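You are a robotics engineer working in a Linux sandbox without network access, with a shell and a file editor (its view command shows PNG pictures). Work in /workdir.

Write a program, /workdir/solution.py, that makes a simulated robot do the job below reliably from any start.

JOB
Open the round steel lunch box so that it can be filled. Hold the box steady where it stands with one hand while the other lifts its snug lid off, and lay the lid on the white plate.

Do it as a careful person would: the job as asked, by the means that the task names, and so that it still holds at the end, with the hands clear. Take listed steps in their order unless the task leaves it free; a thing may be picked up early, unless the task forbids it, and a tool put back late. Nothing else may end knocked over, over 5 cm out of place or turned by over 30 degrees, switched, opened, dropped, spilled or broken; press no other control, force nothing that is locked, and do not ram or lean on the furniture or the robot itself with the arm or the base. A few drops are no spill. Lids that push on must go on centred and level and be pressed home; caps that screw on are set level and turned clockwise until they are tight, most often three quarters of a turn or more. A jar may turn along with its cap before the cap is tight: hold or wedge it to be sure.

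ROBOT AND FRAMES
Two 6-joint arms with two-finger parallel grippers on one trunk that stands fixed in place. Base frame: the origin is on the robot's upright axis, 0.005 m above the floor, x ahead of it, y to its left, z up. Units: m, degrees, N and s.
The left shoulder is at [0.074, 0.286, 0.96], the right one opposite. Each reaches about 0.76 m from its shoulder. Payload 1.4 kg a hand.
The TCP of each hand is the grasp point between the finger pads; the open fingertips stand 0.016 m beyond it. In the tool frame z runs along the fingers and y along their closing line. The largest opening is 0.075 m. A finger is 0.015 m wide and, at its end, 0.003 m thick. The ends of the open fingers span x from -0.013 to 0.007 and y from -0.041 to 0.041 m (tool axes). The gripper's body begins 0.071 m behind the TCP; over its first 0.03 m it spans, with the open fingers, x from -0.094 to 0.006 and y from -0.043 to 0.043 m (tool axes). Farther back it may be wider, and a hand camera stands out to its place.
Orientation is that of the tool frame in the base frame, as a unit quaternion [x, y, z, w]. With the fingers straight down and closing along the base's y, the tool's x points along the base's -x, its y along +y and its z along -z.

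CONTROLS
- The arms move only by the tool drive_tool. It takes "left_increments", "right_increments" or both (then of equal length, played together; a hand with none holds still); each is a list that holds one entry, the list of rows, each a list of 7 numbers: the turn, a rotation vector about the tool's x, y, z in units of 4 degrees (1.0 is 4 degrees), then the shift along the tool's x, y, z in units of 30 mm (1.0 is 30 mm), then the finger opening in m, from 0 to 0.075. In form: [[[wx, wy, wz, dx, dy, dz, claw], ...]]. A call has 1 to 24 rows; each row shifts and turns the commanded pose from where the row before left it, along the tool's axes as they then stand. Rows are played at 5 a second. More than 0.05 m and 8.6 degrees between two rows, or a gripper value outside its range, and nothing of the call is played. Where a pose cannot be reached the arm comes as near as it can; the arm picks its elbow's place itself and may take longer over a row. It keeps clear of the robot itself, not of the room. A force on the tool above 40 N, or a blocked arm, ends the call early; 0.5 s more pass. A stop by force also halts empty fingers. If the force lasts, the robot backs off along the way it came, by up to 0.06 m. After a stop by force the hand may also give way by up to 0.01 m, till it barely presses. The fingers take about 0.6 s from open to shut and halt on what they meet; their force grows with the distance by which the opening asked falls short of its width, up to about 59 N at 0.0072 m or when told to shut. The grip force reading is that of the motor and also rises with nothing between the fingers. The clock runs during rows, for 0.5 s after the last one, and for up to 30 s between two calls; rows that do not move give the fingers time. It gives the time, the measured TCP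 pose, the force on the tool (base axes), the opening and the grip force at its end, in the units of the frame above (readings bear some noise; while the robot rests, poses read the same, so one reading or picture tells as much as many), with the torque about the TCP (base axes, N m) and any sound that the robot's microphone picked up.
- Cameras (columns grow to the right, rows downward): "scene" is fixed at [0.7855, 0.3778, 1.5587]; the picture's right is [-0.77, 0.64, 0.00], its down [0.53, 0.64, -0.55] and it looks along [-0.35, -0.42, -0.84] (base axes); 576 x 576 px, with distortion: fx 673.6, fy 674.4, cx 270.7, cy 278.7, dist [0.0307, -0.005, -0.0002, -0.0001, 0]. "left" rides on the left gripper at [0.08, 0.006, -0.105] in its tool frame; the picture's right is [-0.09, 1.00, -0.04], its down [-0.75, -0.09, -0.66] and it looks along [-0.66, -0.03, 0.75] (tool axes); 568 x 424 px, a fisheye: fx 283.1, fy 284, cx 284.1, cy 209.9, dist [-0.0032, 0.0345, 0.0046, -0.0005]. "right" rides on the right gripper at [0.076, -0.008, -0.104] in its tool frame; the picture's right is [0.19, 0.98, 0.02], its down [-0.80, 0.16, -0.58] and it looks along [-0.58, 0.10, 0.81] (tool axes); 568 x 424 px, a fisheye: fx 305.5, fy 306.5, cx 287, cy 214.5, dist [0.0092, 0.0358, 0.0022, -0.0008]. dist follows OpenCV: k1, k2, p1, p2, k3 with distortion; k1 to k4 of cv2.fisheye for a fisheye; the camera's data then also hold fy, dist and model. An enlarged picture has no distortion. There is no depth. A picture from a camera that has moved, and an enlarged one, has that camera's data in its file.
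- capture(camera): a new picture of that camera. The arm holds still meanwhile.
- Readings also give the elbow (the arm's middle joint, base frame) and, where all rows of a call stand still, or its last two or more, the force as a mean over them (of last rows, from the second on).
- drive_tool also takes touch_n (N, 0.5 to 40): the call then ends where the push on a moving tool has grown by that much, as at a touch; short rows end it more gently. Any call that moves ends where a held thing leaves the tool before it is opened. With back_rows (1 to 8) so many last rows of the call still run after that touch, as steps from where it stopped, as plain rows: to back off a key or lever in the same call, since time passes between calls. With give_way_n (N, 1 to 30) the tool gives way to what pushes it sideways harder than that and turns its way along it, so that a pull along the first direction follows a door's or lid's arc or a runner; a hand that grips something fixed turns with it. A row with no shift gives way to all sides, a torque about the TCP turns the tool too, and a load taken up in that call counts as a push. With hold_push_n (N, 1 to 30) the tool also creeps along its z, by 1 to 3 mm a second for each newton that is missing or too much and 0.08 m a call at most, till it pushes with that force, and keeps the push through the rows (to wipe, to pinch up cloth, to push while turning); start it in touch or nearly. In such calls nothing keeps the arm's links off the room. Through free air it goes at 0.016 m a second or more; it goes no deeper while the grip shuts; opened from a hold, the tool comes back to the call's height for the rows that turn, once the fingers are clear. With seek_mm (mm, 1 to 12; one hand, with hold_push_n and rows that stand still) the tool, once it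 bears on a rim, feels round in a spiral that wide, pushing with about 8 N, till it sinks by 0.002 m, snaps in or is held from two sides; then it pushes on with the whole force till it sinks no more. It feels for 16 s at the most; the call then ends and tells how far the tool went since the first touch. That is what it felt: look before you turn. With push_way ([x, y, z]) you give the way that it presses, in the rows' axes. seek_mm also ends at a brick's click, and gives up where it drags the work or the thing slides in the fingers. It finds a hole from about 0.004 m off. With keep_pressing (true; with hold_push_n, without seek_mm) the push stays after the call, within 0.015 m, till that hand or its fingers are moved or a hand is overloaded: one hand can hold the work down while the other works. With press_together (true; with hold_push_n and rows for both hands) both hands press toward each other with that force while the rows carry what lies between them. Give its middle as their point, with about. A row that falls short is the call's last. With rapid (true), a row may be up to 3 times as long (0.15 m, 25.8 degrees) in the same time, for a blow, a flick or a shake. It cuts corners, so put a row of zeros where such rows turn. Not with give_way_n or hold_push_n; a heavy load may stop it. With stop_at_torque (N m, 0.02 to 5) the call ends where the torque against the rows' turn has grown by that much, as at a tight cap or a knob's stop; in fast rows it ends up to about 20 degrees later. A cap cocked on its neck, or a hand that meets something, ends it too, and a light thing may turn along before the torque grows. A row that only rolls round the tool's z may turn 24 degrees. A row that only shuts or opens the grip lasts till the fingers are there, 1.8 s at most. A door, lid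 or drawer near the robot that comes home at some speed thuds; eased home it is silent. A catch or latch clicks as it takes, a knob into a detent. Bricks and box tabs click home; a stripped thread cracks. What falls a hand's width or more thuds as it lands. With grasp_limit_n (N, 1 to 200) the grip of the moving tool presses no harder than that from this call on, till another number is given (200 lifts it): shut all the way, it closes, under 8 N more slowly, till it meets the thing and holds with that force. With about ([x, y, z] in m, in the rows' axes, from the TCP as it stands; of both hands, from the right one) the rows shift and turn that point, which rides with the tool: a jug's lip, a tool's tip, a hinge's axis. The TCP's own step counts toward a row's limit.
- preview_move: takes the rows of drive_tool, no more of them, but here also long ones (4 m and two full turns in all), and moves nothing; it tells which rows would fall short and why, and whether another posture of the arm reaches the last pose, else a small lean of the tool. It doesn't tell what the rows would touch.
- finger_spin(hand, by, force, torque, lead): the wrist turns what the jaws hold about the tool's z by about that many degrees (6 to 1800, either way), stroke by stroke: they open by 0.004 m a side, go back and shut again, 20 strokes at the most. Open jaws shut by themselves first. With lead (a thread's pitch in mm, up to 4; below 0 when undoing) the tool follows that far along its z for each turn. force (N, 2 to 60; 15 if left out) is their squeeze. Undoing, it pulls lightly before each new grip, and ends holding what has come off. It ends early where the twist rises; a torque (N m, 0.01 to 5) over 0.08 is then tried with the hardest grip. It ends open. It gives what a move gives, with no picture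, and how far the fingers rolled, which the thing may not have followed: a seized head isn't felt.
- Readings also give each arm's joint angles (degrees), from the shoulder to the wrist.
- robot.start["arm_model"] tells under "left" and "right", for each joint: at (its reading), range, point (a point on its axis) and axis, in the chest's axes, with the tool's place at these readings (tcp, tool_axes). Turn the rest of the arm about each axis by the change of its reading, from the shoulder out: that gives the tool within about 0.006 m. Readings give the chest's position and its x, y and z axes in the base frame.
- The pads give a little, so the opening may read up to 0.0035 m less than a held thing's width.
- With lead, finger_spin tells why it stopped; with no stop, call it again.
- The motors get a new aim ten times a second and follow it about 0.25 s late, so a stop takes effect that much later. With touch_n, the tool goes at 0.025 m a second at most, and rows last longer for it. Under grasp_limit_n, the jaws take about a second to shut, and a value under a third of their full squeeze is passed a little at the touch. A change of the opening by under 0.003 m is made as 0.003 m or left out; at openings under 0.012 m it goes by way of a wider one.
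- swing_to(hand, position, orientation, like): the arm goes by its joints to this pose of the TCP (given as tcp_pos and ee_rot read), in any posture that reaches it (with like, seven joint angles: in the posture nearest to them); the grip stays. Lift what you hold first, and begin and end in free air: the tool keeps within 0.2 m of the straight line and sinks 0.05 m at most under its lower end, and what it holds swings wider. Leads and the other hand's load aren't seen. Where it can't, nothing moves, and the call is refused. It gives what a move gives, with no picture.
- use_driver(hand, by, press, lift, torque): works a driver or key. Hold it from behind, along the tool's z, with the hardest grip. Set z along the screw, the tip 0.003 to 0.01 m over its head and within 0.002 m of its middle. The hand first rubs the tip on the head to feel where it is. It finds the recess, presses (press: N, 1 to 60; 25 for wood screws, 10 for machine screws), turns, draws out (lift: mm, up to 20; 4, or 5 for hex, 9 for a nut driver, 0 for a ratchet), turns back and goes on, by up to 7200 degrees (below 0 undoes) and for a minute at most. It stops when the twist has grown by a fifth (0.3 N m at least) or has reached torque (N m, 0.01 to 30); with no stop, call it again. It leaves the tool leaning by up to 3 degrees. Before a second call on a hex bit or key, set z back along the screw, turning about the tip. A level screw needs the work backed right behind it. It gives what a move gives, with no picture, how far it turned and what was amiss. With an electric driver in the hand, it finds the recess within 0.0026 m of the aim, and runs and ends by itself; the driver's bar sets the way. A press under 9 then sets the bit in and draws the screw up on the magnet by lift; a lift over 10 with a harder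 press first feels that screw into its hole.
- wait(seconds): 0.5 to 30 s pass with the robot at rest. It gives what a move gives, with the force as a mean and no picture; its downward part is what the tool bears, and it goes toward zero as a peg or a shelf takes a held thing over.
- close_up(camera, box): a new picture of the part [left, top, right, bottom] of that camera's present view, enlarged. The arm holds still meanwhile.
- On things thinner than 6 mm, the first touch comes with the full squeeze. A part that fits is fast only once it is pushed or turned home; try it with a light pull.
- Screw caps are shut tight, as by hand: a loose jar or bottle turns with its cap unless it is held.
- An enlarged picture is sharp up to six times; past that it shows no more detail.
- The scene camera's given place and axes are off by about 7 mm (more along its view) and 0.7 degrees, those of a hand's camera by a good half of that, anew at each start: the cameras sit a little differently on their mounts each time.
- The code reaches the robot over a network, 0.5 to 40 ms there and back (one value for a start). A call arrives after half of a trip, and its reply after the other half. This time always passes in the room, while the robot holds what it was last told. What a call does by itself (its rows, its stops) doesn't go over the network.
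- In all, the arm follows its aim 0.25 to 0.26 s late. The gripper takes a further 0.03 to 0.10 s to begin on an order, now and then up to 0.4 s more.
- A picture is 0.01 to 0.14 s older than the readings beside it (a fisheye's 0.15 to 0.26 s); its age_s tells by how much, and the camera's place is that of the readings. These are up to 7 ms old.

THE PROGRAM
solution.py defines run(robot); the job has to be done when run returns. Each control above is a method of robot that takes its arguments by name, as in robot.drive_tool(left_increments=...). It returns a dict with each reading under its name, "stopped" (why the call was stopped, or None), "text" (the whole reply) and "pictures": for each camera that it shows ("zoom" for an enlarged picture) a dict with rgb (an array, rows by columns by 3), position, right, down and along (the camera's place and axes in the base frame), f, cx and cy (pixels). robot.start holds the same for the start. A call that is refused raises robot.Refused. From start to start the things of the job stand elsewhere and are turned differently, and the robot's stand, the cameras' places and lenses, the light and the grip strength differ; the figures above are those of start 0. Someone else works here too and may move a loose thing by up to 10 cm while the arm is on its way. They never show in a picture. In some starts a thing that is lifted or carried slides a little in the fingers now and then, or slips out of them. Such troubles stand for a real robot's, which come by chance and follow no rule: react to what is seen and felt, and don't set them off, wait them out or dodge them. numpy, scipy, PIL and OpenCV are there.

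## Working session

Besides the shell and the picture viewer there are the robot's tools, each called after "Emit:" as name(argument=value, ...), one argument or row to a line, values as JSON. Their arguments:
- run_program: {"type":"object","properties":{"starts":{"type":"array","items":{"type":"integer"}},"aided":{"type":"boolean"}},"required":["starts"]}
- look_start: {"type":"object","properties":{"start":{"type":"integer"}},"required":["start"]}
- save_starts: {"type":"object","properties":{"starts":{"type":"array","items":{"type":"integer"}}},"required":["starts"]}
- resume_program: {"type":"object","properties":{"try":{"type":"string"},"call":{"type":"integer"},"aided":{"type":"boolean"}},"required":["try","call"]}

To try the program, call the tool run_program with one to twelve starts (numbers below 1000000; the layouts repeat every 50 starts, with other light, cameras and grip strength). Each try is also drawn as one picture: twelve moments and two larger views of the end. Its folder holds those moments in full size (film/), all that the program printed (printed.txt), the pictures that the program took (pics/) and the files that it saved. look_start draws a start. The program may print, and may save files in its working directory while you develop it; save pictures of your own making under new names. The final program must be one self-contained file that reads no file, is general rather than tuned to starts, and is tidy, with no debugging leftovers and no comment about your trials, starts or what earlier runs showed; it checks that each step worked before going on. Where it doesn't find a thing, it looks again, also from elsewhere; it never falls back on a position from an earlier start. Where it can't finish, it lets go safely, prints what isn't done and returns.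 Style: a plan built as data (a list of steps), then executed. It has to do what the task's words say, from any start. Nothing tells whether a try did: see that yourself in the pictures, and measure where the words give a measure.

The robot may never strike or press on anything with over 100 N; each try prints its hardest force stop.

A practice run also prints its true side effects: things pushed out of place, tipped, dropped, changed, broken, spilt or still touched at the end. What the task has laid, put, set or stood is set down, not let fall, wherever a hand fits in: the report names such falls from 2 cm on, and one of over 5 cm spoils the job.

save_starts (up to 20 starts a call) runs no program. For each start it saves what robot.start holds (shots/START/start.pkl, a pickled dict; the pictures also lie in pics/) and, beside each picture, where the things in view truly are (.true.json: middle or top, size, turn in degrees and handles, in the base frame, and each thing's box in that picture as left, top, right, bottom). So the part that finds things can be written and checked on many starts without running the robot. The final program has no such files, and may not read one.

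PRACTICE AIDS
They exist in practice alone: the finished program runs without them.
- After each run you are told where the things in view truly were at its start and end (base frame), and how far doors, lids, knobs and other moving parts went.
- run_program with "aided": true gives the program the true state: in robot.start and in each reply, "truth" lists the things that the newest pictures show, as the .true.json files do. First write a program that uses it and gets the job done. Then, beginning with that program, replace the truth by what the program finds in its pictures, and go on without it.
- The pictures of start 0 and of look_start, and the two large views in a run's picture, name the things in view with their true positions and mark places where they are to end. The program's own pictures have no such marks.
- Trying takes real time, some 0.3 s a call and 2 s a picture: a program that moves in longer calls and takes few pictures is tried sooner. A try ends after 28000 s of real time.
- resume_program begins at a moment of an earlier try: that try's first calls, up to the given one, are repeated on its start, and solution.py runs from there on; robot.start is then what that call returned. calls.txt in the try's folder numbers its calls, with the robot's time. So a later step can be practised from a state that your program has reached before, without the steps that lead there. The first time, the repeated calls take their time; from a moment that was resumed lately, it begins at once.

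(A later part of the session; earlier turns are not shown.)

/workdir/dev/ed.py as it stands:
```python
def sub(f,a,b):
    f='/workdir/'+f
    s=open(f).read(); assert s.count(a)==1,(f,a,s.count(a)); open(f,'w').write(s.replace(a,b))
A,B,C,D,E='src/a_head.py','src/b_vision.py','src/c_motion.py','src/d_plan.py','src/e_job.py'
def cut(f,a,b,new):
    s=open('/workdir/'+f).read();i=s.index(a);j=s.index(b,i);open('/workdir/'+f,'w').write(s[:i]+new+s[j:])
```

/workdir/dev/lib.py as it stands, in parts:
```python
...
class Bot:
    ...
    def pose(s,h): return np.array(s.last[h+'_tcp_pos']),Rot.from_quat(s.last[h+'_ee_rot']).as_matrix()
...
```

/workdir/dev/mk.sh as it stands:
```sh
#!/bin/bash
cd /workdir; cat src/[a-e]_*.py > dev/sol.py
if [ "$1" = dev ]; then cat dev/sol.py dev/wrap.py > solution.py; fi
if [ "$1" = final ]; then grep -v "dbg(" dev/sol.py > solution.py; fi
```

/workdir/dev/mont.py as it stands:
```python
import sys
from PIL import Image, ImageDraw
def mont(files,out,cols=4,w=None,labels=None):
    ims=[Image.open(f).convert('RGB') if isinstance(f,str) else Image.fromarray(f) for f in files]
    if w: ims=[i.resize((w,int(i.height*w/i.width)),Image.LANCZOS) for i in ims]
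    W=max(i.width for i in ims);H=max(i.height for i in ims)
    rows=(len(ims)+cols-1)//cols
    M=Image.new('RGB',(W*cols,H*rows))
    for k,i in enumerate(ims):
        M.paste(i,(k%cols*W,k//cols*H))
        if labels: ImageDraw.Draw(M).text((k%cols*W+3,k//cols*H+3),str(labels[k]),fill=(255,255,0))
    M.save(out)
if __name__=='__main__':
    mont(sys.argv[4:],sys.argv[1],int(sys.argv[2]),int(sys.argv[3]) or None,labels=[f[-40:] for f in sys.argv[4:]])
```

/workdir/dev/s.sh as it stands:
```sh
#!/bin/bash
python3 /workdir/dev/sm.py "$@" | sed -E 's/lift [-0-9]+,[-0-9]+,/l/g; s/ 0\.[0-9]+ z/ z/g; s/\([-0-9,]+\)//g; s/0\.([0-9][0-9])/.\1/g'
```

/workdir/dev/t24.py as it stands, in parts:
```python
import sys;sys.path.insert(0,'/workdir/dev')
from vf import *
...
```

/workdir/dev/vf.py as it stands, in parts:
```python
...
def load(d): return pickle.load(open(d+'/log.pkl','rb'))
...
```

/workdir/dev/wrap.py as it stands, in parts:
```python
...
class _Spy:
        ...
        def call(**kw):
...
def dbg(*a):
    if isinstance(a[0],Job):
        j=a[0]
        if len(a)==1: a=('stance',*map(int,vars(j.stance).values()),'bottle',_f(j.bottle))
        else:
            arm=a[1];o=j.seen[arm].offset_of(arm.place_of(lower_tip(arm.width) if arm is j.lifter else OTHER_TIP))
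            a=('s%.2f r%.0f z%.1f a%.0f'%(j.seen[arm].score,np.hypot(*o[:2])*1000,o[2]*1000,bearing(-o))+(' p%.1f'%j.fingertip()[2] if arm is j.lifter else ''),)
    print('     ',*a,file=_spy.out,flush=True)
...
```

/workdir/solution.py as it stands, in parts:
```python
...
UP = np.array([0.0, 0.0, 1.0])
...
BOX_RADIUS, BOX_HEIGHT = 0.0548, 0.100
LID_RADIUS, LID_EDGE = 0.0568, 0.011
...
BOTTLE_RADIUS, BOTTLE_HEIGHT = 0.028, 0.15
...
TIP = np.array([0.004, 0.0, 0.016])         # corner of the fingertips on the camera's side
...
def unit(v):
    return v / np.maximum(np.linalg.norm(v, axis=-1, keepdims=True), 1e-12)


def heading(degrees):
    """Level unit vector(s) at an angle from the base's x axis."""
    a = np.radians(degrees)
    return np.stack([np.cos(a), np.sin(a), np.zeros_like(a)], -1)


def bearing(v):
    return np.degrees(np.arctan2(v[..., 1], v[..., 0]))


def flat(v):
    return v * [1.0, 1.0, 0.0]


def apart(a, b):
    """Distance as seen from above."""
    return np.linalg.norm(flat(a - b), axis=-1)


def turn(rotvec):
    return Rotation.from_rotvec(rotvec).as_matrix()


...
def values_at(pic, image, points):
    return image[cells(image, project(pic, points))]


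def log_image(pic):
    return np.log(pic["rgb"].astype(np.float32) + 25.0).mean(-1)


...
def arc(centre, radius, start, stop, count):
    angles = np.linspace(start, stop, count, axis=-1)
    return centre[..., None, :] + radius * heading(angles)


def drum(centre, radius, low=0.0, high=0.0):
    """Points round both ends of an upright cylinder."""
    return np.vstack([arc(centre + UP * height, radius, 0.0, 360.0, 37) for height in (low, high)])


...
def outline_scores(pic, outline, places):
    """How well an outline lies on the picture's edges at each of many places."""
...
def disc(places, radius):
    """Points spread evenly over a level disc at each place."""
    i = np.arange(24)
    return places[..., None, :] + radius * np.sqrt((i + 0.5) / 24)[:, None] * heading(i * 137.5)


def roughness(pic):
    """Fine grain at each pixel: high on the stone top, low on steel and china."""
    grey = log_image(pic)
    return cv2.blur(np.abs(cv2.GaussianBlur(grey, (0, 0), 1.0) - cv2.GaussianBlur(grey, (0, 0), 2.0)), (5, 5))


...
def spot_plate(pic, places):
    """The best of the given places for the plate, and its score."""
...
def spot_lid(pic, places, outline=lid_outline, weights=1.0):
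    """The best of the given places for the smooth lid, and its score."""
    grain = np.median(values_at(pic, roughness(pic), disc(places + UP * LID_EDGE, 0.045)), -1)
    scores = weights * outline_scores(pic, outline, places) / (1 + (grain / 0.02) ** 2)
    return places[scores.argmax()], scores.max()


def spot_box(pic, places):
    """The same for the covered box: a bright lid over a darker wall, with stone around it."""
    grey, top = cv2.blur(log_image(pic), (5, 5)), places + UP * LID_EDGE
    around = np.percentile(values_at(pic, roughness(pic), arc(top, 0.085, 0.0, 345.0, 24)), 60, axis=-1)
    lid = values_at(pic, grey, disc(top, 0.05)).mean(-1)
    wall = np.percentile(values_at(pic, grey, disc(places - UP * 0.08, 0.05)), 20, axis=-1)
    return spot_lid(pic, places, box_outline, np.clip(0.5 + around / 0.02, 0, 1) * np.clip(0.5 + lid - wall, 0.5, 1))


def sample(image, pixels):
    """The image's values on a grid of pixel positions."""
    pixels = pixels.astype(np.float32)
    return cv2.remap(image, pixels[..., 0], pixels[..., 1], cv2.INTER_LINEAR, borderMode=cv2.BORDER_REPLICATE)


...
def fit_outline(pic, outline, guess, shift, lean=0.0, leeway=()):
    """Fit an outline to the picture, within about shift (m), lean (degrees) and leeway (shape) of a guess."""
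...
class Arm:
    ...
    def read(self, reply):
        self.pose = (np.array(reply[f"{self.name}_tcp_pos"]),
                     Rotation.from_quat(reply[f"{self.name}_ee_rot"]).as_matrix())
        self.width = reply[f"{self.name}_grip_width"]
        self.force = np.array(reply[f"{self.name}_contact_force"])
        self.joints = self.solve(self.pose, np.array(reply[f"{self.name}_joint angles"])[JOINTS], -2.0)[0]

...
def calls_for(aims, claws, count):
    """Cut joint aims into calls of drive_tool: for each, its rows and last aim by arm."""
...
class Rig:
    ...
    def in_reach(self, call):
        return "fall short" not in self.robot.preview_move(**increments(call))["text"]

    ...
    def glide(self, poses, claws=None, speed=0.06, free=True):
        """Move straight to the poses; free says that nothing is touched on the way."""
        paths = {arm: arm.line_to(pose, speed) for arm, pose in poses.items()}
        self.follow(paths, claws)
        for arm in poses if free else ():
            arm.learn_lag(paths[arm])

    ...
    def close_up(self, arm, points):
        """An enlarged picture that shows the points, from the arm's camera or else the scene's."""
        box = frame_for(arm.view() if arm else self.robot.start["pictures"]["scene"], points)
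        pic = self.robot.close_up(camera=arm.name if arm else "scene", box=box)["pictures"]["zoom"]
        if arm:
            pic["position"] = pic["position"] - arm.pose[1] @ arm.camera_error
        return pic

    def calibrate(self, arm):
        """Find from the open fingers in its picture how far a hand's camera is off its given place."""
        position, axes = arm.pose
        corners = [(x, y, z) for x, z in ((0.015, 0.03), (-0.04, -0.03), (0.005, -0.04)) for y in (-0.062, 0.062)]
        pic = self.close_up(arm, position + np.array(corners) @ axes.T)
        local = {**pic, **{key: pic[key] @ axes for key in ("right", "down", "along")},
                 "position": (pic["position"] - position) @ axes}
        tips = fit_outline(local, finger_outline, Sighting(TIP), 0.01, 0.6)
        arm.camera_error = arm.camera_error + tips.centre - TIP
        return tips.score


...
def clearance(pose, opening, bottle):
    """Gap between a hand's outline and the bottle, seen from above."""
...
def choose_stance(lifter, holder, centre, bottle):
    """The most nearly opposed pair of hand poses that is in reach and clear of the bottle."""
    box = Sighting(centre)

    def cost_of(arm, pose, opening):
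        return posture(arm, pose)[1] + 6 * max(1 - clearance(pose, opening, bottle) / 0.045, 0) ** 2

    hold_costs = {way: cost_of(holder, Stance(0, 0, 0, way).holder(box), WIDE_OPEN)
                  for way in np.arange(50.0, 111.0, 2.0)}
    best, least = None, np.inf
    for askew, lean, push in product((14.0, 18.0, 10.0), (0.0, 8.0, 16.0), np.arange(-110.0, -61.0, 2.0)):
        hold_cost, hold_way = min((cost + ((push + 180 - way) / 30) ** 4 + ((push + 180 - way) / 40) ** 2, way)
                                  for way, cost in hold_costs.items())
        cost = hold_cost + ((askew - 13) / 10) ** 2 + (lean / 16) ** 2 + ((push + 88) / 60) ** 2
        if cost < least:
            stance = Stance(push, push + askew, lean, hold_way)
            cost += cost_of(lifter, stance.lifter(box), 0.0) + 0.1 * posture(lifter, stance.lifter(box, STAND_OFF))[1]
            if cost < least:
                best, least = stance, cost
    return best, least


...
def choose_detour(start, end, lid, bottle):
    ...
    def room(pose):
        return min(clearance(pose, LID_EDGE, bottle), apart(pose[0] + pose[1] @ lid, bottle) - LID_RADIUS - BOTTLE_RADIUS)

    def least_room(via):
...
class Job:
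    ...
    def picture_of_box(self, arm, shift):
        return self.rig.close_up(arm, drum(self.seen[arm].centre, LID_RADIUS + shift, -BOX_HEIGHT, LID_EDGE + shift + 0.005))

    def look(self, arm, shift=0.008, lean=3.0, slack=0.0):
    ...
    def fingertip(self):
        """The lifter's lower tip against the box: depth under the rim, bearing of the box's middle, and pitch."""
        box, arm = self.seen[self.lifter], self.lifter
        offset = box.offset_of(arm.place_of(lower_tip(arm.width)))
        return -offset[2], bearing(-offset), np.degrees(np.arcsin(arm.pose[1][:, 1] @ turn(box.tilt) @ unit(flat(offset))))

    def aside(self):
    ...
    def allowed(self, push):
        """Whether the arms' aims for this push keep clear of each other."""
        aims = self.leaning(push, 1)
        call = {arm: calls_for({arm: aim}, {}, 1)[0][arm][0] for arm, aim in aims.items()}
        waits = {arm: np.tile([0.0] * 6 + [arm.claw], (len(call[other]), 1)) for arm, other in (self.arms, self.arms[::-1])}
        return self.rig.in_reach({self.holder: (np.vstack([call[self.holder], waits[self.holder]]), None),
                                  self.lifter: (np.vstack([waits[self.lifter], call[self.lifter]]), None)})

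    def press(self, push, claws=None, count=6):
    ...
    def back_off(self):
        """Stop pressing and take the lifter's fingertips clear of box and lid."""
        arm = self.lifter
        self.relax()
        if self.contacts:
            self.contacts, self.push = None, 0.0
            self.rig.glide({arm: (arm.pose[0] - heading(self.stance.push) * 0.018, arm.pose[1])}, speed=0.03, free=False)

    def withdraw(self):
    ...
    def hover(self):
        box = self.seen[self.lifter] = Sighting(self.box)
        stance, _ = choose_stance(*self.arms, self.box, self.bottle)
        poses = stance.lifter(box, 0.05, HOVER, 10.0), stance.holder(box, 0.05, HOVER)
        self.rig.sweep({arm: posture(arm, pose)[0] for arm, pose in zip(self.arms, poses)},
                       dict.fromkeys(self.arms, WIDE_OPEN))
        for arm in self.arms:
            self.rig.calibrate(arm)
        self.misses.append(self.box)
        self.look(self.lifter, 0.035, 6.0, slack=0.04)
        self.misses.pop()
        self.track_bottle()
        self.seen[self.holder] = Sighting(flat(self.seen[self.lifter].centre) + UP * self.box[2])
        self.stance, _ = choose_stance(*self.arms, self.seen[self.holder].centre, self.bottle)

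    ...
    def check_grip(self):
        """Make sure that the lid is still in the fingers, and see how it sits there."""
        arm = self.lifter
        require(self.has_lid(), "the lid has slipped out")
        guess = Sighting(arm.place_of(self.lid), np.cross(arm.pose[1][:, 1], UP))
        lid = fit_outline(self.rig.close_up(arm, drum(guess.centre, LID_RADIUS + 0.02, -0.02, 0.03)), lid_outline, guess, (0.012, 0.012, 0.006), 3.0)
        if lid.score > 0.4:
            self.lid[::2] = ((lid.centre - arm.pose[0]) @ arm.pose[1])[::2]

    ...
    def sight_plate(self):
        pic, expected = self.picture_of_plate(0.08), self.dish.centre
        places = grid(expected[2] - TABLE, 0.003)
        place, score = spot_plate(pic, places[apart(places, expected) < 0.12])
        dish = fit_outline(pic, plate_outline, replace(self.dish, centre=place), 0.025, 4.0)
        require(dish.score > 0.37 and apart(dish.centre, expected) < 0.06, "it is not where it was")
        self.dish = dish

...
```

```bash
cd /workdir && python3 - <<'EOF'
import sys
sys.path.insert(0,'/workdir/dev')
from ed import *
sub(D, """        return min(clearance(pose, LID_EDGE, bottle), apart(pose[0] + pose[1] @ lid, bottle) - LID_RADIUS - BOTTLE_RADIUS)
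""", """        beside_lid = apart(pose[0] + pose[1] @ lid, bottle) - LID_RADIUS - BOTTLE_RADIUS
        return min(clearance(pose, LID_EDGE, bottle), beside_lid)
""")
sub(E, """        return self.rig.close_up(arm, drum(self.seen[arm].centre, LID_RADIUS + shift, -BOX_HEIGHT, LID_EDGE + shift + 0.005))
""", """        room = drum(self.seen[arm].centre, LID_RADIUS + shift, -BOX_HEIGHT, LID_EDGE + shift + 0.005)
        return self.rig.close_up(arm, room)
""")
sub(E, """        return -offset[2], bearing(-offset), np.degrees(np.arcsin(arm.pose[1][:, 1] @ turn(box.tilt) @ unit(flat(offset))))
""", """        outward = turn(box.tilt) @ unit(flat(offset))
        return -offset[2], bearing(-offset), np.degrees(np.arcsin(arm.pose[1][:, 1] @ outward))
""")
sub(E, """        call = {arm: calls_for({arm: aim}, {}, 1)[0][arm][0] for arm, aim in aims.items()}
        waits = {arm: np.tile([0.0] * 6 + [arm.claw], (len(call[other]), 1)) for arm, other in (self.arms, self.arms[::-1])}
        return self.rig.in_reach({self.holder: (np.vstack([call[self.holder], waits[self.holder]]), None),
                                  self.lifter: (np.vstack([waits[self.lifter], call[self.lifter]]), None)})
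""", """        moves = {arm: calls_for({arm: aim}, {}, 1)[0][arm][0] for arm, aim in aims.items()}
        waits = {arm: np.tile([0.0] * 6 + [arm.claw], (len(moves[other]), 1))
                 for arm, other in (self.arms, self.arms[::-1])}
        return self.rig.in_reach({self.holder: (np.vstack([moves[self.holder], waits[self.holder]]), None),
                                  self.lifter: (np.vstack([waits[self.lifter], moves[self.lifter]]), None)})
""")
sub(E, """            self.rig.glide({arm: (arm.pose[0] - heading(self.stance.push) * 0.018, arm.pose[1])}, speed=0.03, free=False)
""", """            position, axes = arm.pose
            self.rig.glide({arm: (position - heading(self.stance.push) * 0.018, axes)}, speed=0.03, free=False)
""")
sub(E, """        lid = fit_outline(self.rig.close_up(arm, drum(guess.centre, LID_RADIUS + 0.02, -0.02, 0.03)), lid_outline, guess, (0.012, 0.012, 0.006), 3.0)
""", """        pic = self.rig.close_up(arm, drum(guess.centre, LID_RADIUS + 0.02, -0.02, 0.03))
        lid = fit_outline(pic, lid_outline, guess, (0.012, 0.012, 0.006), 3.0)
""")
sub(E, """        place, score = spot_plate(pic, places[apart(places, expected) < 0.12])
        dbg('spot', score, place - expected)
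""", """        place, _ = spot_plate(pic, places[apart(places, expected) < 0.12])
        dbg('spot', _, place - expected)
""")
sub(C, """        arm.camera_error = arm.camera_error + tips.centre - TIP
        return tips.score
""", """        arm.camera_error = arm.camera_error + tips.centre - TIP
""")
sub(D, "    return best, least\n", "    return best\n")
sub(E, "stance, _ = choose_stance(*self.arms, self.box, self.bottle)", "stance = choose_stance(*self.arms, self.box, self.bottle)")
sub(E, "self.stance, _ = choose_stance(", "self.stance = choose_stance(")
EOF
grep -n "spot_lid" src/*.py; bash dev/mk.sh final; awk 'length>120' solution.py; grep -c "" solution.py; grep -h "fit finger" runs/05[0-5]*/trace.txt | awk '{print $NF}' | sort -n | awk '{a[NR]=$1} END{print a[1],a[2],a[3],a[int(NR/2)],a[NR],NR}'
```

```text
src/b_vision.py:194:def spot_lid(pic, places, outline=lid_outline, weights=1.0):
src/b_vision.py:207:    return spot_lid(pic, places, box_outline, np.clip(0.5 + around / 0.02, 0, 1) * np.clip(0.5 + lid - wall, 0.5, 1))
1237
0.46 0.46 0.46 0.56 0.66 130
```

```bash
cd /workdir && python3 - <<'EOF'
import sys
sys.path.insert(0,'/workdir/dev')
from ed import *
cut(B, "def spot_lid(", "def sample(", '''def spot_box(pic, places):
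    """The same for the covered box: a smooth, bright lid over a darker wall, with stone around it."""
    grey, grain, top = cv2.blur(log_image(pic), (5, 5)), roughness(pic), places + UP * LID_EDGE
    on_top = np.median(values_at(pic, grain, disc(top, 0.045)), -1)
    around = np.percentile(values_at(pic, grain, arc(top, 0.085, 0.0, 345.0, 24)), 60, axis=-1)
    lid = values_at(pic, grey, disc(top, 0.05)).mean(-1)
    wall = np.percentile(values_at(pic, grey, disc(places - UP * 0.08, 0.05)), 20, axis=-1)
    likeness = np.clip(0.5 + around / 0.02, 0, 1) * np.clip(0.5 + lid - wall, 0.5, 1) / (1 + (on_top / 0.02) ** 2)
    scores = outline_scores(pic, box_outline, places) * likeness
    return places[scores.argmax()], scores.max()


''')
sub(C, """        arm.camera_error = arm.camera_error + tips.centre - TIP
""", """        if tips.score > 0.25:
            arm.camera_error = arm.camera_error + tips.centre - TIP
""")
EOF
bash dev/mk.sh dev && python3 -c "import ast;ast.parse(open('/workdir/solution.py').read());print('ok')"; df -h /workdir | tail -1
```

```text
ok
/dev/vda        252G   12G   70G  14% /
```

Emit:
run_program(
  starts=[600,601,602,603,604,606,607,608,609,610,611,612],
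)

```text
start 600: the program ran to its end; ended at 95 s after 135 calls; force stops 0; side effects: none; picture: runs/056_start600/film.png
truly, at the start (base frame, m): steel lunch box middle [0.6, -0.083, 0.79], turned -58.0 degrees; snack plate middle [0.572, 0.115, 0.749], turned -5.0 degrees; lunch box lid middle [0.6, -0.083, 0.848], turned -58.0 degrees
truly, at the end (base frame, m): steel lunch box middle [0.599, -0.08, 0.79], turned -59.0 degrees; snack plate middle [0.572, 0.115, 0.749], turned -5.0 degrees; lunch box lid middle [0.574, 0.113, 0.751], turned -25.0 degrees
Done: the box is open and its lid lies on the plate.

start 601: the program ran to its end; ended at 103 s after 130 calls; force stops 0; side effects: none; picture: runs/056_start601/film.png
truly, at the start (base frame, m): steel lunch box middle [0.646, -0.147, 0.794], turned 0.0 degrees; snack plate middle [0.557, 0.131, 0.753], turned -5.0 degrees; lunch box lid middle [0.646, -0.147, 0.852], turned 0.0 degrees
truly, at the end (base frame, m): steel lunch box middle [0.646, -0.149, 0.794], turned 0.0 degrees; snack plate middle [0.557, 0.131, 0.753], turned -5.0 degrees; lunch box lid middle [0.56, 0.13, 0.755], turned 14.0 degrees
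Done: the box is open and its lid lies on the plate.

start 602: the program ran to its end; ended at 104 s after 132 calls; force stops 0; side effects: none; picture: runs/056_start602/film.png
truly, at the start (base frame, m): steel lunch box middle [0.672, 0.019, 0.786], turned -105.0 degrees; snack plate middle [0.542, 0.228, 0.746], turned 4.0 degrees; lunch box lid middle [0.672, 0.019, 0.844], turned -105.0 degrees
truly, at the end (base frame, m): steel lunch box middle [0.671, 0.017, 0.786], turned -104.0 degrees; snack plate middle [0.542, 0.228, 0.746], turned 4.0 degrees; lunch box lid middle [0.545, 0.229, 0.747], turned -83.0 degrees
Done: the box is open and its lid lies on the plate.

start 603: the program ran to its end; ended at 99 s after 131 calls; force stops 0; side effects: none; picture: runs/056_start603/film.png
truly, at the start (base frame, m): steel lunch box middle [0.62, -0.035, 0.791], turned -35.0 degrees; snack plate middle [0.53, 0.22, 0.75], turned -2.0 degrees; lunch box lid middle [0.62, -0.035, 0.849], turned -35.0 degrees
truly, at the end (base frame, m): steel lunch box middle [0.622, -0.036, 0.791], turned -34.0 degrees; snack plate middle [0.53, 0.22, 0.75], turned -2.0 degrees; lunch box lid middle [0.529, 0.219, 0.752], turned -6.0 degrees
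Done: the box is open and its lid lies on the plate.

start 604: the program ran to its end; ended at 112 s after 150 calls; force stops 0; side effects: none; picture: runs/056_start604/film.png
truly, at the start (base frame, m): steel lunch box middle [0.634, -0.073, 0.802], turned 73.0 degrees; snack plate middle [0.559, 0.134, 0.762], turned -5.0 degrees; lunch box lid middle [0.634, -0.073, 0.861], turned 73.0 degrees
truly, at the end (base frame, m): steel lunch box middle [0.636, -0.067, 0.802], turned 73.0 degrees; snack plate middle [0.559, 0.134, 0.762], turned -5.0 degrees; lunch box lid middle [0.558, 0.13, 0.764], turned 97.0 degrees
Done: the box is open and its lid lies on the plate.

start 606: the program ran to its end; ended at 104 s after 141 calls; force stops 0; side effects: none; picture: runs/056_start606/film.png
truly, at the start (base frame, m): steel lunch box middle [0.61, -0.032, 0.797], turned -88.0 degrees; snack plate middle [0.562, 0.249, 0.756], turned 2.0 degrees; lunch box lid middle [0.61, -0.032, 0.855], turned -88.0 degrees
truly, at the end (base frame, m): steel lunch box middle [0.611, -0.032, 0.797], turned -94.0 degrees; snack plate middle [0.562, 0.249, 0.756], turned 2.0 degrees; lunch box lid middle [0.56, 0.246, 0.758], turned -55.0 degrees
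Done: the box is open and its lid lies on the plate.

start 607: the program ran to its end; ended at 94 s after 126 calls; force stops 0; side effects: none; picture: runs/056_start607/film.png
truly, at the start (base frame, m): steel lunch box middle [0.533, 0.046, 0.804], turned 81.0 degrees; snack plate middle [0.491, 0.249, 0.763], turned 5.0 degrees; lunch box lid middle [0.533, 0.046, 0.862], turned 81.0 degrees
truly, at the end (base frame, m): steel lunch box middle [0.533, 0.044, 0.804], turned 77.0 degrees; snack plate middle [0.491, 0.249, 0.763], turned 5.0 degrees; lunch box lid middle [0.487, 0.248, 0.765], turned 101.0 degrees
Done: the box is open and its lid lies on the plate.

start 608: the program ran to its end; ended at 90 s after 127 calls; force stops 0; side effects: none; picture: runs/056_start608/film.png
truly, at the start (base frame, m): steel lunch box middle [0.53, -0.096, 0.79], turned -163.0 degrees; snack plate middle [0.51, 0.142, 0.749], turned -4.0 degrees; lunch box lid middle [0.53, -0.096, 0.848], turned -163.0 degrees; nozzle cap middle [0.696, -0.027, 0.927], turned -55.0 degrees
truly, at the end (base frame, m): steel lunch box middle [0.534, -0.099, 0.79], turned -154.0 degrees; snack plate middle [0.51, 0.142, 0.749], turned -4.0 degrees; lunch box lid middle [0.511, 0.139, 0.751], turned -115.0 degrees; nozzle cap middle [0.696, -0.027, 0.927], turned -55.0 degrees
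Done: the box is open and its lid lies on the plate.

start 609: the program ran to its end; ended at 92 s after 120 calls; force stops 0; side effects: none; picture: runs/056_start609/film.png
truly, at the start (base frame, m): steel lunch box middle [0.665, 0.055, 0.803], turned 179.0 degrees; snack plate middle [0.555, 0.229, 0.762], turned 2.0 degrees; lunch box lid middle [0.665, 0.055, 0.861], turned 179.0 degrees
truly, at the end (base frame, m): steel lunch box middle [0.664, 0.058, 0.803], turned 179.0 degrees; snack plate middle [0.555, 0.229, 0.762], turned 2.0 degrees; lunch box lid middle [0.553, 0.227, 0.764], turned -148.0 degrees
Done: the box is open and its lid lies on the plate.

start 610: the program ran to its end; ended at 98 s after 136 calls; force stops 0; side effects: none; picture: runs/056_start610/film.png
truly, at the start (base frame, m): steel lunch box middle [0.548, -0.039, 0.792], turned -60.0 degrees; snack plate middle [0.579, 0.159, 0.751], turned -6.0 degrees; lunch box lid middle [0.548, -0.039, 0.85], turned -60.0 degrees
truly, at the end (base frame, m): steel lunch box middle [0.547, -0.04, 0.792], turned -61.0 degrees; snack plate middle [0.579, 0.159, 0.751], turned -6.0 degrees; lunch box lid middle [0.578, 0.158, 0.753], turned -17.0 degrees
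Done: the box is open and its lid lies on the plate.

start 611: the program ran to its end; ended at 780 s after 901 calls; force stops 0; side effects: none; picture: runs/056_start611/film.png
truly, at the start (base frame, m): steel lunch box middle [0.717, -0.053, 0.799], turned 0.0 degrees; snack plate middle [0.614, 0.139, 0.759], turned -4.0 degrees
truly, at the end (base frame, m): steel lunch box middle [0.749, -0.057, 0.799], turned -13.0 degrees; snack plate middle [0.614, 0.139, 0.759], turned -4.0 degrees
Could not get a finger under the lid: the fingertip has not lifted the lid's edge
Could not hold the box fast: the box begins to tip
Could not set the left fingertips under the lid's edge: they do not come squarely on the wall
Could not set the left fingertips under the lid's edge: the left hand does not get to its place by the box
Could not set the left fingertips under the lid's edge: they do not come squarely on the wall
Could not set the left fingertips under the lid's edge: the left hand does not get to its place by the box
Could not set the left fingertips under the lid's edge: the box begins to tip
Could not set the left fingertips under the lid's edge: the box begins to tip
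Not done: the lid has not been seen lying on the plate. It was last taken to be fast on the box.

start 612: the program ran to its end; ended at 97 s after 138 calls; force stops 0; side effects: none; picture: runs/056_start612/film.png
truly, at the start (base frame, m): steel lunch box middle [0.566, -0.014, 0.79], turned -98.0 degrees; snack plate middle [0.559, 0.218, 0.749], turned 0.0 degrees; lunch box lid middle [0.566, -0.014, 0.848], turned -98.0 degrees
truly, at the end (base frame, m): steel lunch box middle [0.568, -0.016, 0.79], turned -97.0 degrees; snack plate middle [0.559, 0.218, 0.749], turned 0.0 degrees; lunch box lid middle [0.554, 0.216, 0.751], turned -60.0 degrees
Done: the box is open and its lid lies on the plate.
```

```bash
cd /workdir && dev/s.sh 56; cat dev/tn.sh; cat dev/tl.sh
```

```text
600: -88/-74/0/84 H-10.7 N10/13 K14/5 H-11.2 N25/30 K13/5 H-11.3 N22/29 K14/5 N24/29 l5 z-11.5 | S r55 z-7.4 l10 z9.9 L.47 P.73 L.50 P.40 L.39 onpl.00/.39 min .42
601: -78/-60/0/74 H-12.6 N14/13 K19/25 H-12.3 N23/27 K19/24 N17/27 l5 z-12.5 | S r57 z-6.4 l11 z7.6 L.40 P.74 L.54 P.55 L.48 onpl.00/.48 min .44
602: -78/-60/0/72 H-12.4 N10/13 K17/32 H-12.5 N22/27 K16/31 N23/28 l6 z-13.2 | S r55 z-13.8 l10 z11.8 L.45 P.67 L.52 P.49 L.39 onpl.00/.39 min .41
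603: -84/-70/0/82 H-13.0 N11/13 K12/16 H-13.2 N27/30 K12/15 N24/29 l7 z-13.1 | S r55 z-8.3 l12 z11.4 L.45 P.74 L.58 P.67 L.34 onpl.00/.34 min .33
604: -80/-66/0/80 H-9.7 N14/13 K18/15 H-10.0 N23/27 K17/14 H-9.3 N20/27 K17/14 N20/27 l4 z-11.5 | S r57 z-9.8 l14 z13.3 L.52 P.71 L.54 P.55 L.42 onpl.00/.42 min .45
606: -86/-72/0/84 H-8.3 N12/13 K16/8 H-7.9 N25/29 K17/7 H-8.4 N22/27 K17/7 N23/27 l5 z-9.3 | S r57 z-7.0 l11 z10.4 L.42 P.71 L.55 P.55 L.37 onpl.00/.37 min .39
607: -84/-70/8/94 H-9.4 N11/13 K17/-2 H-9.2 N25/30 K17/-2 N24/30 l6 z-10.0 | S r55 z-8.3 l12 z12.3 L.49 P.73 L.51 P.58 L.39 onpl.00/.39 min .44
608: -96/-82/0/80 H-10.0 N11/13 K3/14 H-10.1 N26/30 K3/13 N23/30 l5 z-11.3 | S r55 z-7.2 l11 z8.8 L.43 P.69 L.54 P.43 L.41 onpl.00/.41 min .46
609: -82/-64/0/74 H-10.5 N11/13 K17/24 H-10.5 N22/26 K16/23 N22/27 l4 z-13.1 | S r55 z-8.7 l12 z12.2 L.44 P.73 L.51 P.49 L.35 onpl.00/.35 min .47
610: -90/-76/0/86 H-10.3 N10/13 K18/-2 H-10.5 N25/30 K17/-3 N24/30 l6 z-10.3 | S r55 z-9.8 l10 z9.2 L.52 P.73 L.56 P.47 L.36 onpl.00/.36 min .43
611: -70/-52/0/66 H-13.0 N8/13 K12/48 H-10.2 N13/13 K24/38 H-17.4 N8/13 K12/48 H-9.6 N13/13 K20/41 H-9.7 N22/23 K20/41 N13/23 l3 z-12.6 N15/23 l3 z-16.3 N18/20 l8 z-8.3 | S r53 z-15.4 l2 z1.7 l1 z3.5 l1 z3.9 -66/-48/8/64 H-10.9 N13/13 K11/54 H-6.6 N11/13 K23/44 -66/-48/8/62 H-13.4 N13/13 K17/52 H-9.7 N11/13 K16/51 H-9.6 N11/13 K18/51 H-12.7 N4/13 K18/49 H-14.3 N8/13 K15/54 -64/-46/0/62 -64/-46/0/62 H-20.6 N8/13 K6/65 H-9.2 N5/13 K22/49 H-9.6 N11/13 K19/54 H-14.5 N12/13 K13/58 H-9.1 N16/13 K24/49 -64/-46/0/62 H-8.6 N12/13 K11/58 H-21.9 N13/13 K14/56 -62/-44/0/60 H-8.5 N5/13 K13/61 H-15.2 N5/13 K14/60 -62/-44/8/58 H-10.5 N10/13 K13/63 min .32
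612: -88/-74/0/88 H-8.9 N10/13 K17/1 H-9.0 N26/30 K16/-0 H-9.3 N26/30 K16/0 N25/30 l6 z-10.2 | S r55 z-8.5 l12 z9.2 L.48 P.72 L.53 P.30 L.44 onpl.00/.44 min .46
#!/bin/bash
# tn.sh RUNsSTART from to : trace lines
d=/workdir/runs/$(printf %03d ${1%s*})_start${1#*s}
awk -v a=$2 -v b=$3 '/^[0-9]/{on=($1>=a && $1<=b)} on' $d/trace.txt | grep -v "fit box" | sed -E 's/ left / /; s/moved [^ ]+ tilt [^s]*shape//; s/ y-?[0-9]+ t([0-9]+)/ t\1/g; s/^([0-9]+) [a-z_]+\/([a-z_]+)/\1 \2/; s/score //; s/ t[0-9]+ L/ L/' | ( [ "$4" = R ] && cat || sed -E 's/\| R [^s]*//' ) | tr '\n' '~' | sed -E 's/ *~ +/ | /g' | tr '~' '\n' | cut -c1-200
#!/bin/bash
# looks only: tl.sh RUNsSTART from to
d=/workdir/runs/$(printf %03d ${1%s*})_start${1#*s}
python3 - $d $2 $3 <<'P'
import sys,re
o=[];n=0
for l in open(sys.argv[1]+'/trace.txt'):
    w=l.split()
    if l[0].isdigit():
        n=int(w[0]);cur=l
    elif w[0]=='fit' and w[1]!='finger' and int(sys.argv[2])<=n<=int(sys.argv[3]):
        c=cur.split();m=re.search(r'box (\S+),\d+ .*lid (\S+)',cur)
        print(n,c[1].split('/')[0],c[3],c[4][0],'mv',w[4],w[-1],*(m.groups() if m else ()))
P
```

View /workdir/runs/056_start611/film.png

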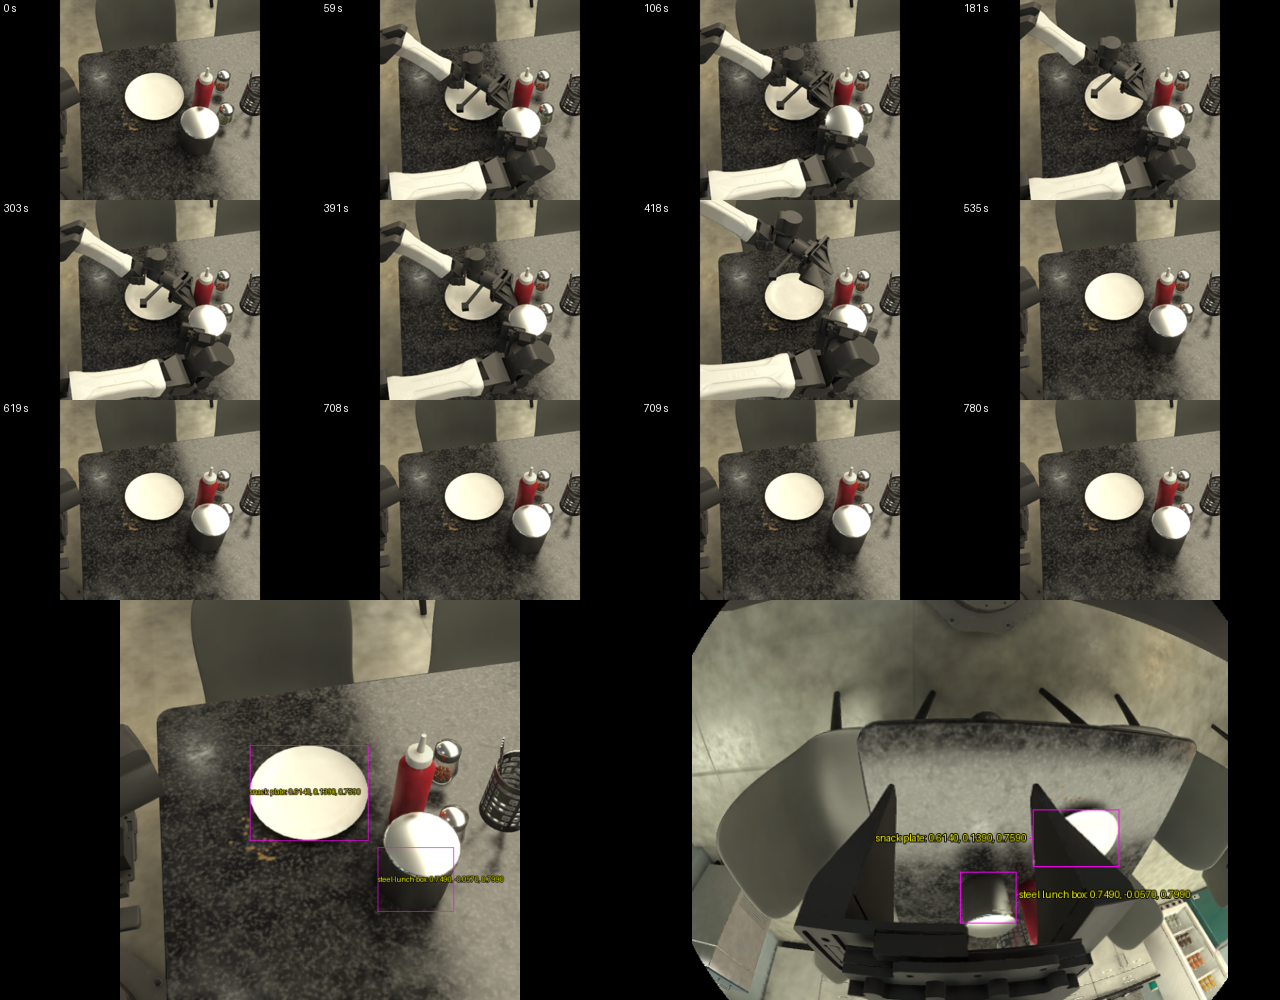

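```bash
cd /workdir && grep -i "pop\|snap\|heard" runs/056_start611/texts.txt | head; grep -n "PIC" runs/056_start611/trace.txt | grep "pry\|slip" | head; dev/tn.sh 56s611 150 215 R
```

```text
130:120 pry/lid_lift PIC 27 left 
136:129 pry/lid_lift PIC 28 left 
142:135 pry/lid_lift PIC 29 left 
167:161 slip_under/look PIC 33 left 
171:164 slip_under/lid_lift PIC 34 left 
176:167 slip_under/lid_lift PIC 35 left 
181:170 slip_under/lid_lift PIC 36 left 
150 home_in L 715,11,892 F -5,1,1 w75.0 g0 | R 701,-99,834 F -10,-2,1 w75.0 g0 
152 home_in L 715,11,892 F 4,-1,0 w75.0 g0 | R 701,-99,834 F -9,-1,1 w75.0 g0 
154 home_in L 716,12,888 F -5,1,-0 w75.0 g0 | R 701,-99,834 F -9,-1,0 w75.0 g0 
155 look PIC 31 | s0.41 r60 z-6.3 a-74 p12.1
157 home_in L 717,15,885 F 4,-2,-0 w75.0 g0 | R 701,-99,834 F -9,-2,2 w75.0 g0 
158 look PIC 32 | s0.42 r62 z-10.3 a-76 p12.9
160 press L 709,0,881 F -14,6,1 w75.0 g0 | R 702,-98,833 F 4,-1,-1 w75.0 g0 | slant -2
161 look PIC 33 | s0.37 r53 z-15.4 a-68 p13.6
163 slip_under L 709,2,876 F -6,4,-0 w26.0 g1 | R 703,-100,833 F 4,-2,-1 w75.0 g0 
164 lid_lift PIC 34 | fit loose 733,-56,856  -3,4,2 0.37 | s0.37 r50 z1.7 a-68 p12.9
166 press L 711,7,877 F -6,2,-1 w26.0 g1 | R 701,-99,833 F 9,1,-3 w75.0 g0 | slant -13
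167 lid_lift PIC 35 | fit loose 739,-56,852  -2,-0,1 0.36 | s0.36 r56 z3.5 a-65 p9.8
169 press L 709,5,879 F 3,-0,-4 w26.0 g1 | R 700,-99,832 F 1,0,0 w75.0 g0 | slant -16
170 lid_lift PIC 36 | fit loose 741,-59,853  -1,0,1 0.37 | s0.37 r59 z3.9 a-63 p9.2
172 back_off L 702,23,875 F 1,-1,-1 w25.7 g0 | R 700,-99,833 F -6,-1,0 w75.0 g0 
174 withdraw L 678,54,873 F 7,-1,-3 w25.7 g0 | R 684,-134,831 F 10,2,-1 w75.0 g0 
176 withdraw L 678,52,951 F -1,-1,-2 w25.7 g0 | R 684,-133,955 F -9,-0,-0 w75.0 g0 
177 park L 253,100,1008 F 0,2,1 w25.7 g0 | R 684,-133,955 F -4,0,0 w75.0 g0 
178 park L 254,99,1008 F 1,-0,1 w25.7 g0 | R 295,-155,1006 F 4,2,2 w75.0 g0 
179 track_bottle PIC 37 scene 
180 track_bottle PIC 38 
181 track_bottle PIC 39 right | bottle [0.755 0.035 0.745]
182 search PIC 40 scene | plate [0.624 0.144 0.764] 0.6874332
183 search PIC 41 scene | box [ 0.75  -0.045  0.845] 0.5730297
185 sweep L 647,20,945 F -8,2,1 w64.9 g0 | R 696,-137,924 F -8,0,1 w75.0 g0 
187 sweep L 683,55,942 F 0,-1,-0 w74.8 g0 | R 696,-137,924 F -9,0,0 w75.0 g0 
188 calibrate PIC 42 | fit finger 3,-0,16   0.46
189 calibrate PIC 43 right | fit finger 4,0,16   0.62
190 look PIC 44 | s0.45 r110 z48.4 a-64 p9.1
191 track_bottle PIC 45 scene 
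192 track_bottle PIC 46 
193 track_bottle PIC 47 right | bottle [0.775 0.06  0.745] | stance -66 -48 8 64 bottle 775,60,745
195 stand_off L 685,38,867 F -11,3,6 w0.0 g39 | R 694,-134,854 F -2,1,1 w75.0 g0 
196 look PIC 48 right | s0.53 r78 z4.2 a63
197 look PIC 49 | s0.40 r91 z9.8 a-62 p-1.0
199 home_in L 685,38,868 F -5,2,2 w0.0 g38 | R 704,-114,838 F -17,-2,2 w75.0 g0 
200 look PIC 50 right | s0.45 r60 z-11.1 a66
202 home_in L 685,38,868 F -6,1,2 w0.0 g39 | R 704,-111,833 F 8,-0,-2 w75.0 g0 
204 home_in L 685,38,868 F -5,2,3 w0.0 g38 | R 704,-110,838 F -9,-1,1 w75.0 g0 
206 home_in L 685,38,868 F -6,2,3 w0.0 g38 | R 705,-111,843 F -7,-0,0 w75.0 g0 
207 look PIC 51 right | s0.41 r56 z-8.3 a63
209 cradle L 685,38,868 F -7,2,4 w0.0 g39 | R 711,-99,840 F 2,0,1 w75.0 g0 
211 cradle L 685,38,868 F -6,2,2 w0.0 g38 | R 713,-100,832 F 3,0,-1 w75.0 g0 
213 cradle L 685,38,868 F -6,2,4 w0.0 g39 | R 716,-98,846 F -3,-0,2 w75.0 g0 
215 home_in L 708,17,847 F -6,2,4 w0.0 g38 | R 717,-98,847 F -2,-0,1 w75.0 g0 
```

```bash
cd /workdir && grep -i "pop\|snap\|hear\|sound" runs/056_start611/calls.txt | head -5; head -c 600 runs/056_start611/texts.txt; dev/tn.sh 56s611 100 150 R; python3 dev/vf.py 4 330 56s611:27,28,29,30,33,34,35,36
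```

```text
#107 left hand would fall short: row 4 (row 4: the arm would meet the other arm; short by 0.011 m and 1.0 degrees; another posture of the arm reaches the last pose)
#116 left hand would fall short: row 2 (row 2: the arm would meet the other arm; short by 0.015 m and 1.0 degrees; no clear posture reaches the last pose from here; it does with the tool turned by [-2.0, 2.0, 30.0] degrees about the base axes)
right hand would fall short: row 1 (row 1: the arm would meet the other arm; short by 0.004 m and 1.0 degrees; no clear posture reaches the last pose from here)
#125 left hand would fall shor110 press L 694,2,845 F -12,22,4 w0.0 g36 | R 698,-83,835 F 4,-20,1 w75.0 g0 | slant -0
111 look PIC 26 | s0.48 r56 z-9.7 a-72 p-3.7 | N 22/23 | askew 20/41
119 press L 693,1,849 F 14,13,-10 w13.4 g0 | R 699,-84,835 F -4,-20,1 w75.0 g0 | slant -3 | N 13/23
120 lid_lift PIC 27 | fit loose 718,-66,855  0,-1,3 0.43 | s0.43 r55 z-12.6 a-71 p-3.3
128 press L 694,0,848 F 7,14,-7 w16.9 g0 | R 700,-84,836 F 4,-18,-1 w75.0 g0 | slant -7 | N 15/23
129 lid_lift PIC 28 | fit loose 720,-67,856  0,-1,3 0.44 | s0.44 r55 z-16.3 a-69 p-3.0
134 press L 692,-1,864 F -7,16,-0 w22.0 g0 | R 702,-85,836 F 13,-15,-1 w75.0 g0 | slant 7 | N 18/20
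135 lid_lift PIC 29 | fit loose 727,-72,861  1,-2,8 0.24 | s0.24 r62 z-8.3 a-63 p-5.9
137 press L 700,14,854 F -6,2,4 w22.0 g0 | R 701,-96,834 F -16,-1,3 w75.0 g0 | slant -1
139 pry L 701,16,856 F -8,2,2 w0.0 g40 | R 700,-96,834 F -10,-2,1 w75.0 g0 
141 back_off L 696,34,854 F 12,-3,-5 w0.0 g39 | R 700,-96,834 F -10,-1,2 w75.0 g0 
143 home_in L 711,3,882 F -14,5,1 w75.0 g0 | R 701,-97,834 F -10,-2,2 w75.0 g0 
145 home_in L 712,3,888 F 2,3,1 w75.0 g0 | R 701,-98,834 F -9,-2,2 w75.0 g0 
147 home_in L 712,2,890 F 10,-0,-3 w75.0 g0 | R 702,-99,834 F -7,-2,-0 w75.0 g0 
148 look PIC 30 | s0.40 r54 z-6.6 a-72 p11.6
150 home_in L 715,11,892 F -5,1,1 w75.0 g0 | R 701,-99,834 F -10,-2,1 w75.0 g0 
```

View /workdir/dev/m1.png

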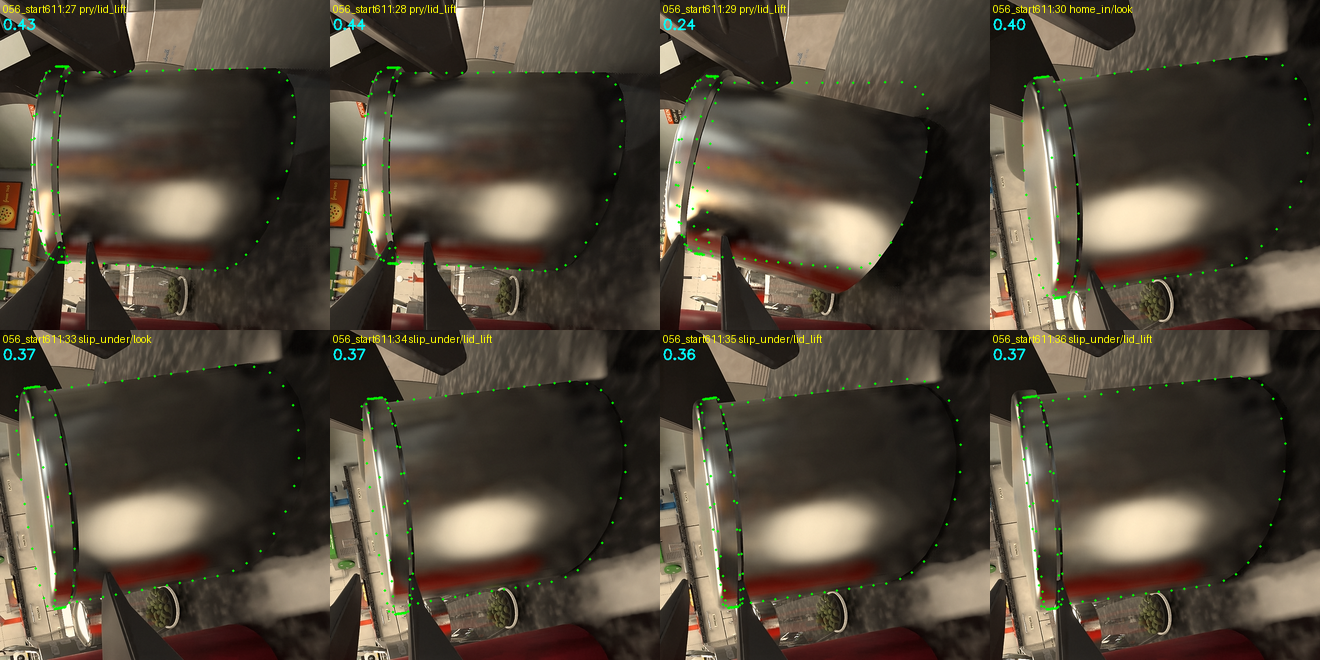

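```bash
cd /workdir && python3 - <<'EOF'
import glob,re
import numpy as np
P=[];S=[];SL=[]
for d in sorted(glob.glob('runs/05[0-6]_start*')):
    tag='';sl=[];
    for l in open(d+'/trace.txt'):
        w=l.split()
        if l[0].isdigit(): tag=w[1];continue
        if w[:2]==['fit','loose']:
            (P if tag.startswith('pry') else S).append((float(w[-1]),d[5:],w[-3]))
        if w[0]=='slant' and tag.startswith(('spread','hold')): sl.append((tag[0],int(w[1])))
    SL.append((d[5:],sl))
print(sorted(P)[:10],len(P));print(sorted(S)[:10])
for d,sl in SL:
    v=[s for t,s in sl]
    if sum(t=='s' for t,s in sl)>1 or (len(v)>1 and np.diff(v).max()>2): print(d,' '.join(t+str(s) for t,s in sl))
EOF
cat dev/t22.py | head -30
```

```text
import sys,re,glob
rows=[]
for n in sys.argv[1:]:
  for d in sorted(glob.glob(f'/workdir/runs/{int(n):03d}_start*')):
    try: T=open(d+'/trace.txt').read().split('\n'); X=open(d+'/texts.txt').read()
    except: continue
    pops=[int(m) for m in re.findall(r'#(\d+) heard: .*pop',X)]
    last=None;cur=None;tag='';lz=rz=0
    for l in T:
        if not l: continue
        if l[0].isdigit():
            w=l.split();k=int(w[0]);tag=w[1]
            m=re.search(r'L \S+,(\d+) F (\S+) w(\S+) .*R \S+,(\d+) F',l)
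            if m:
                if tag.startswith(('pry/press','spread/press')):
                    if cur is None: cur=dict(d=d.split('/')[-1].replace('_start','s'),pre=dict(last),steps=[],z0=(lz,rz));rows.append(cur)
                    cur['steps'].append(dict(pop=k in pops,dz=int(m[1])-cur['z0'][0],rz=int(m[4])-cur['z0'][1],w=float(m[3])))
                else: cur=None
                lz,rz=int(m[1]),int(m[4])
        else:
            m=re.search(r's\S+ r\d+ z(\S+) a\S+ p(\S+)',l)
            if m:
                if cur: cur['steps'][-1].update(z=float(m[1]),p=float(m[2]))
                else: last=dict(z=float(m[1]),p=float(m[2]))
            m=re.search(r'N (\d+)/',l)
            if m and not cur and last: last['N']=int(m[1])
            m=re.search(r'askew (\S+)',l)
            if m and last: last['a']=m[1]
ok=[r for r in rows if r['steps'][0]['pop']]
print(len(rows),'pries;',len(ok),'popped at first')Traceback (most recent call last):
  File "<stdin>", line 6, in <module>
FileNotFoundError: [Errno 2] No such file or directory: 'runs/052_start355/trace.txt'
```

```bash
cd /workdir && python3 - <<'EOF'
import pickle,numpy as np,cv2
log=pickle.load(open('runs/056_start611/log.pkl','rb'))
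ims=[]
for i in (26,27,28):
    im=log[i]['pic']['rgb'];h,w=im.shape[:2];print(im.shape)
    c=im[int(h*.55):int(h*.95),int(w*.05):int(w*.45)]
    c=(255*(c/255.)**0.55).astype(np.uint8)
    ims.append(cv2.resize(c,(430,430),interpolation=cv2.INTER_CUBIC))
cv2.imwrite('dev/m1.png',np.hstack(ims)[...,::-1])
EOF
```

```text
(568, 568, 3)
(568, 568, 3)
(568, 568, 3)
```

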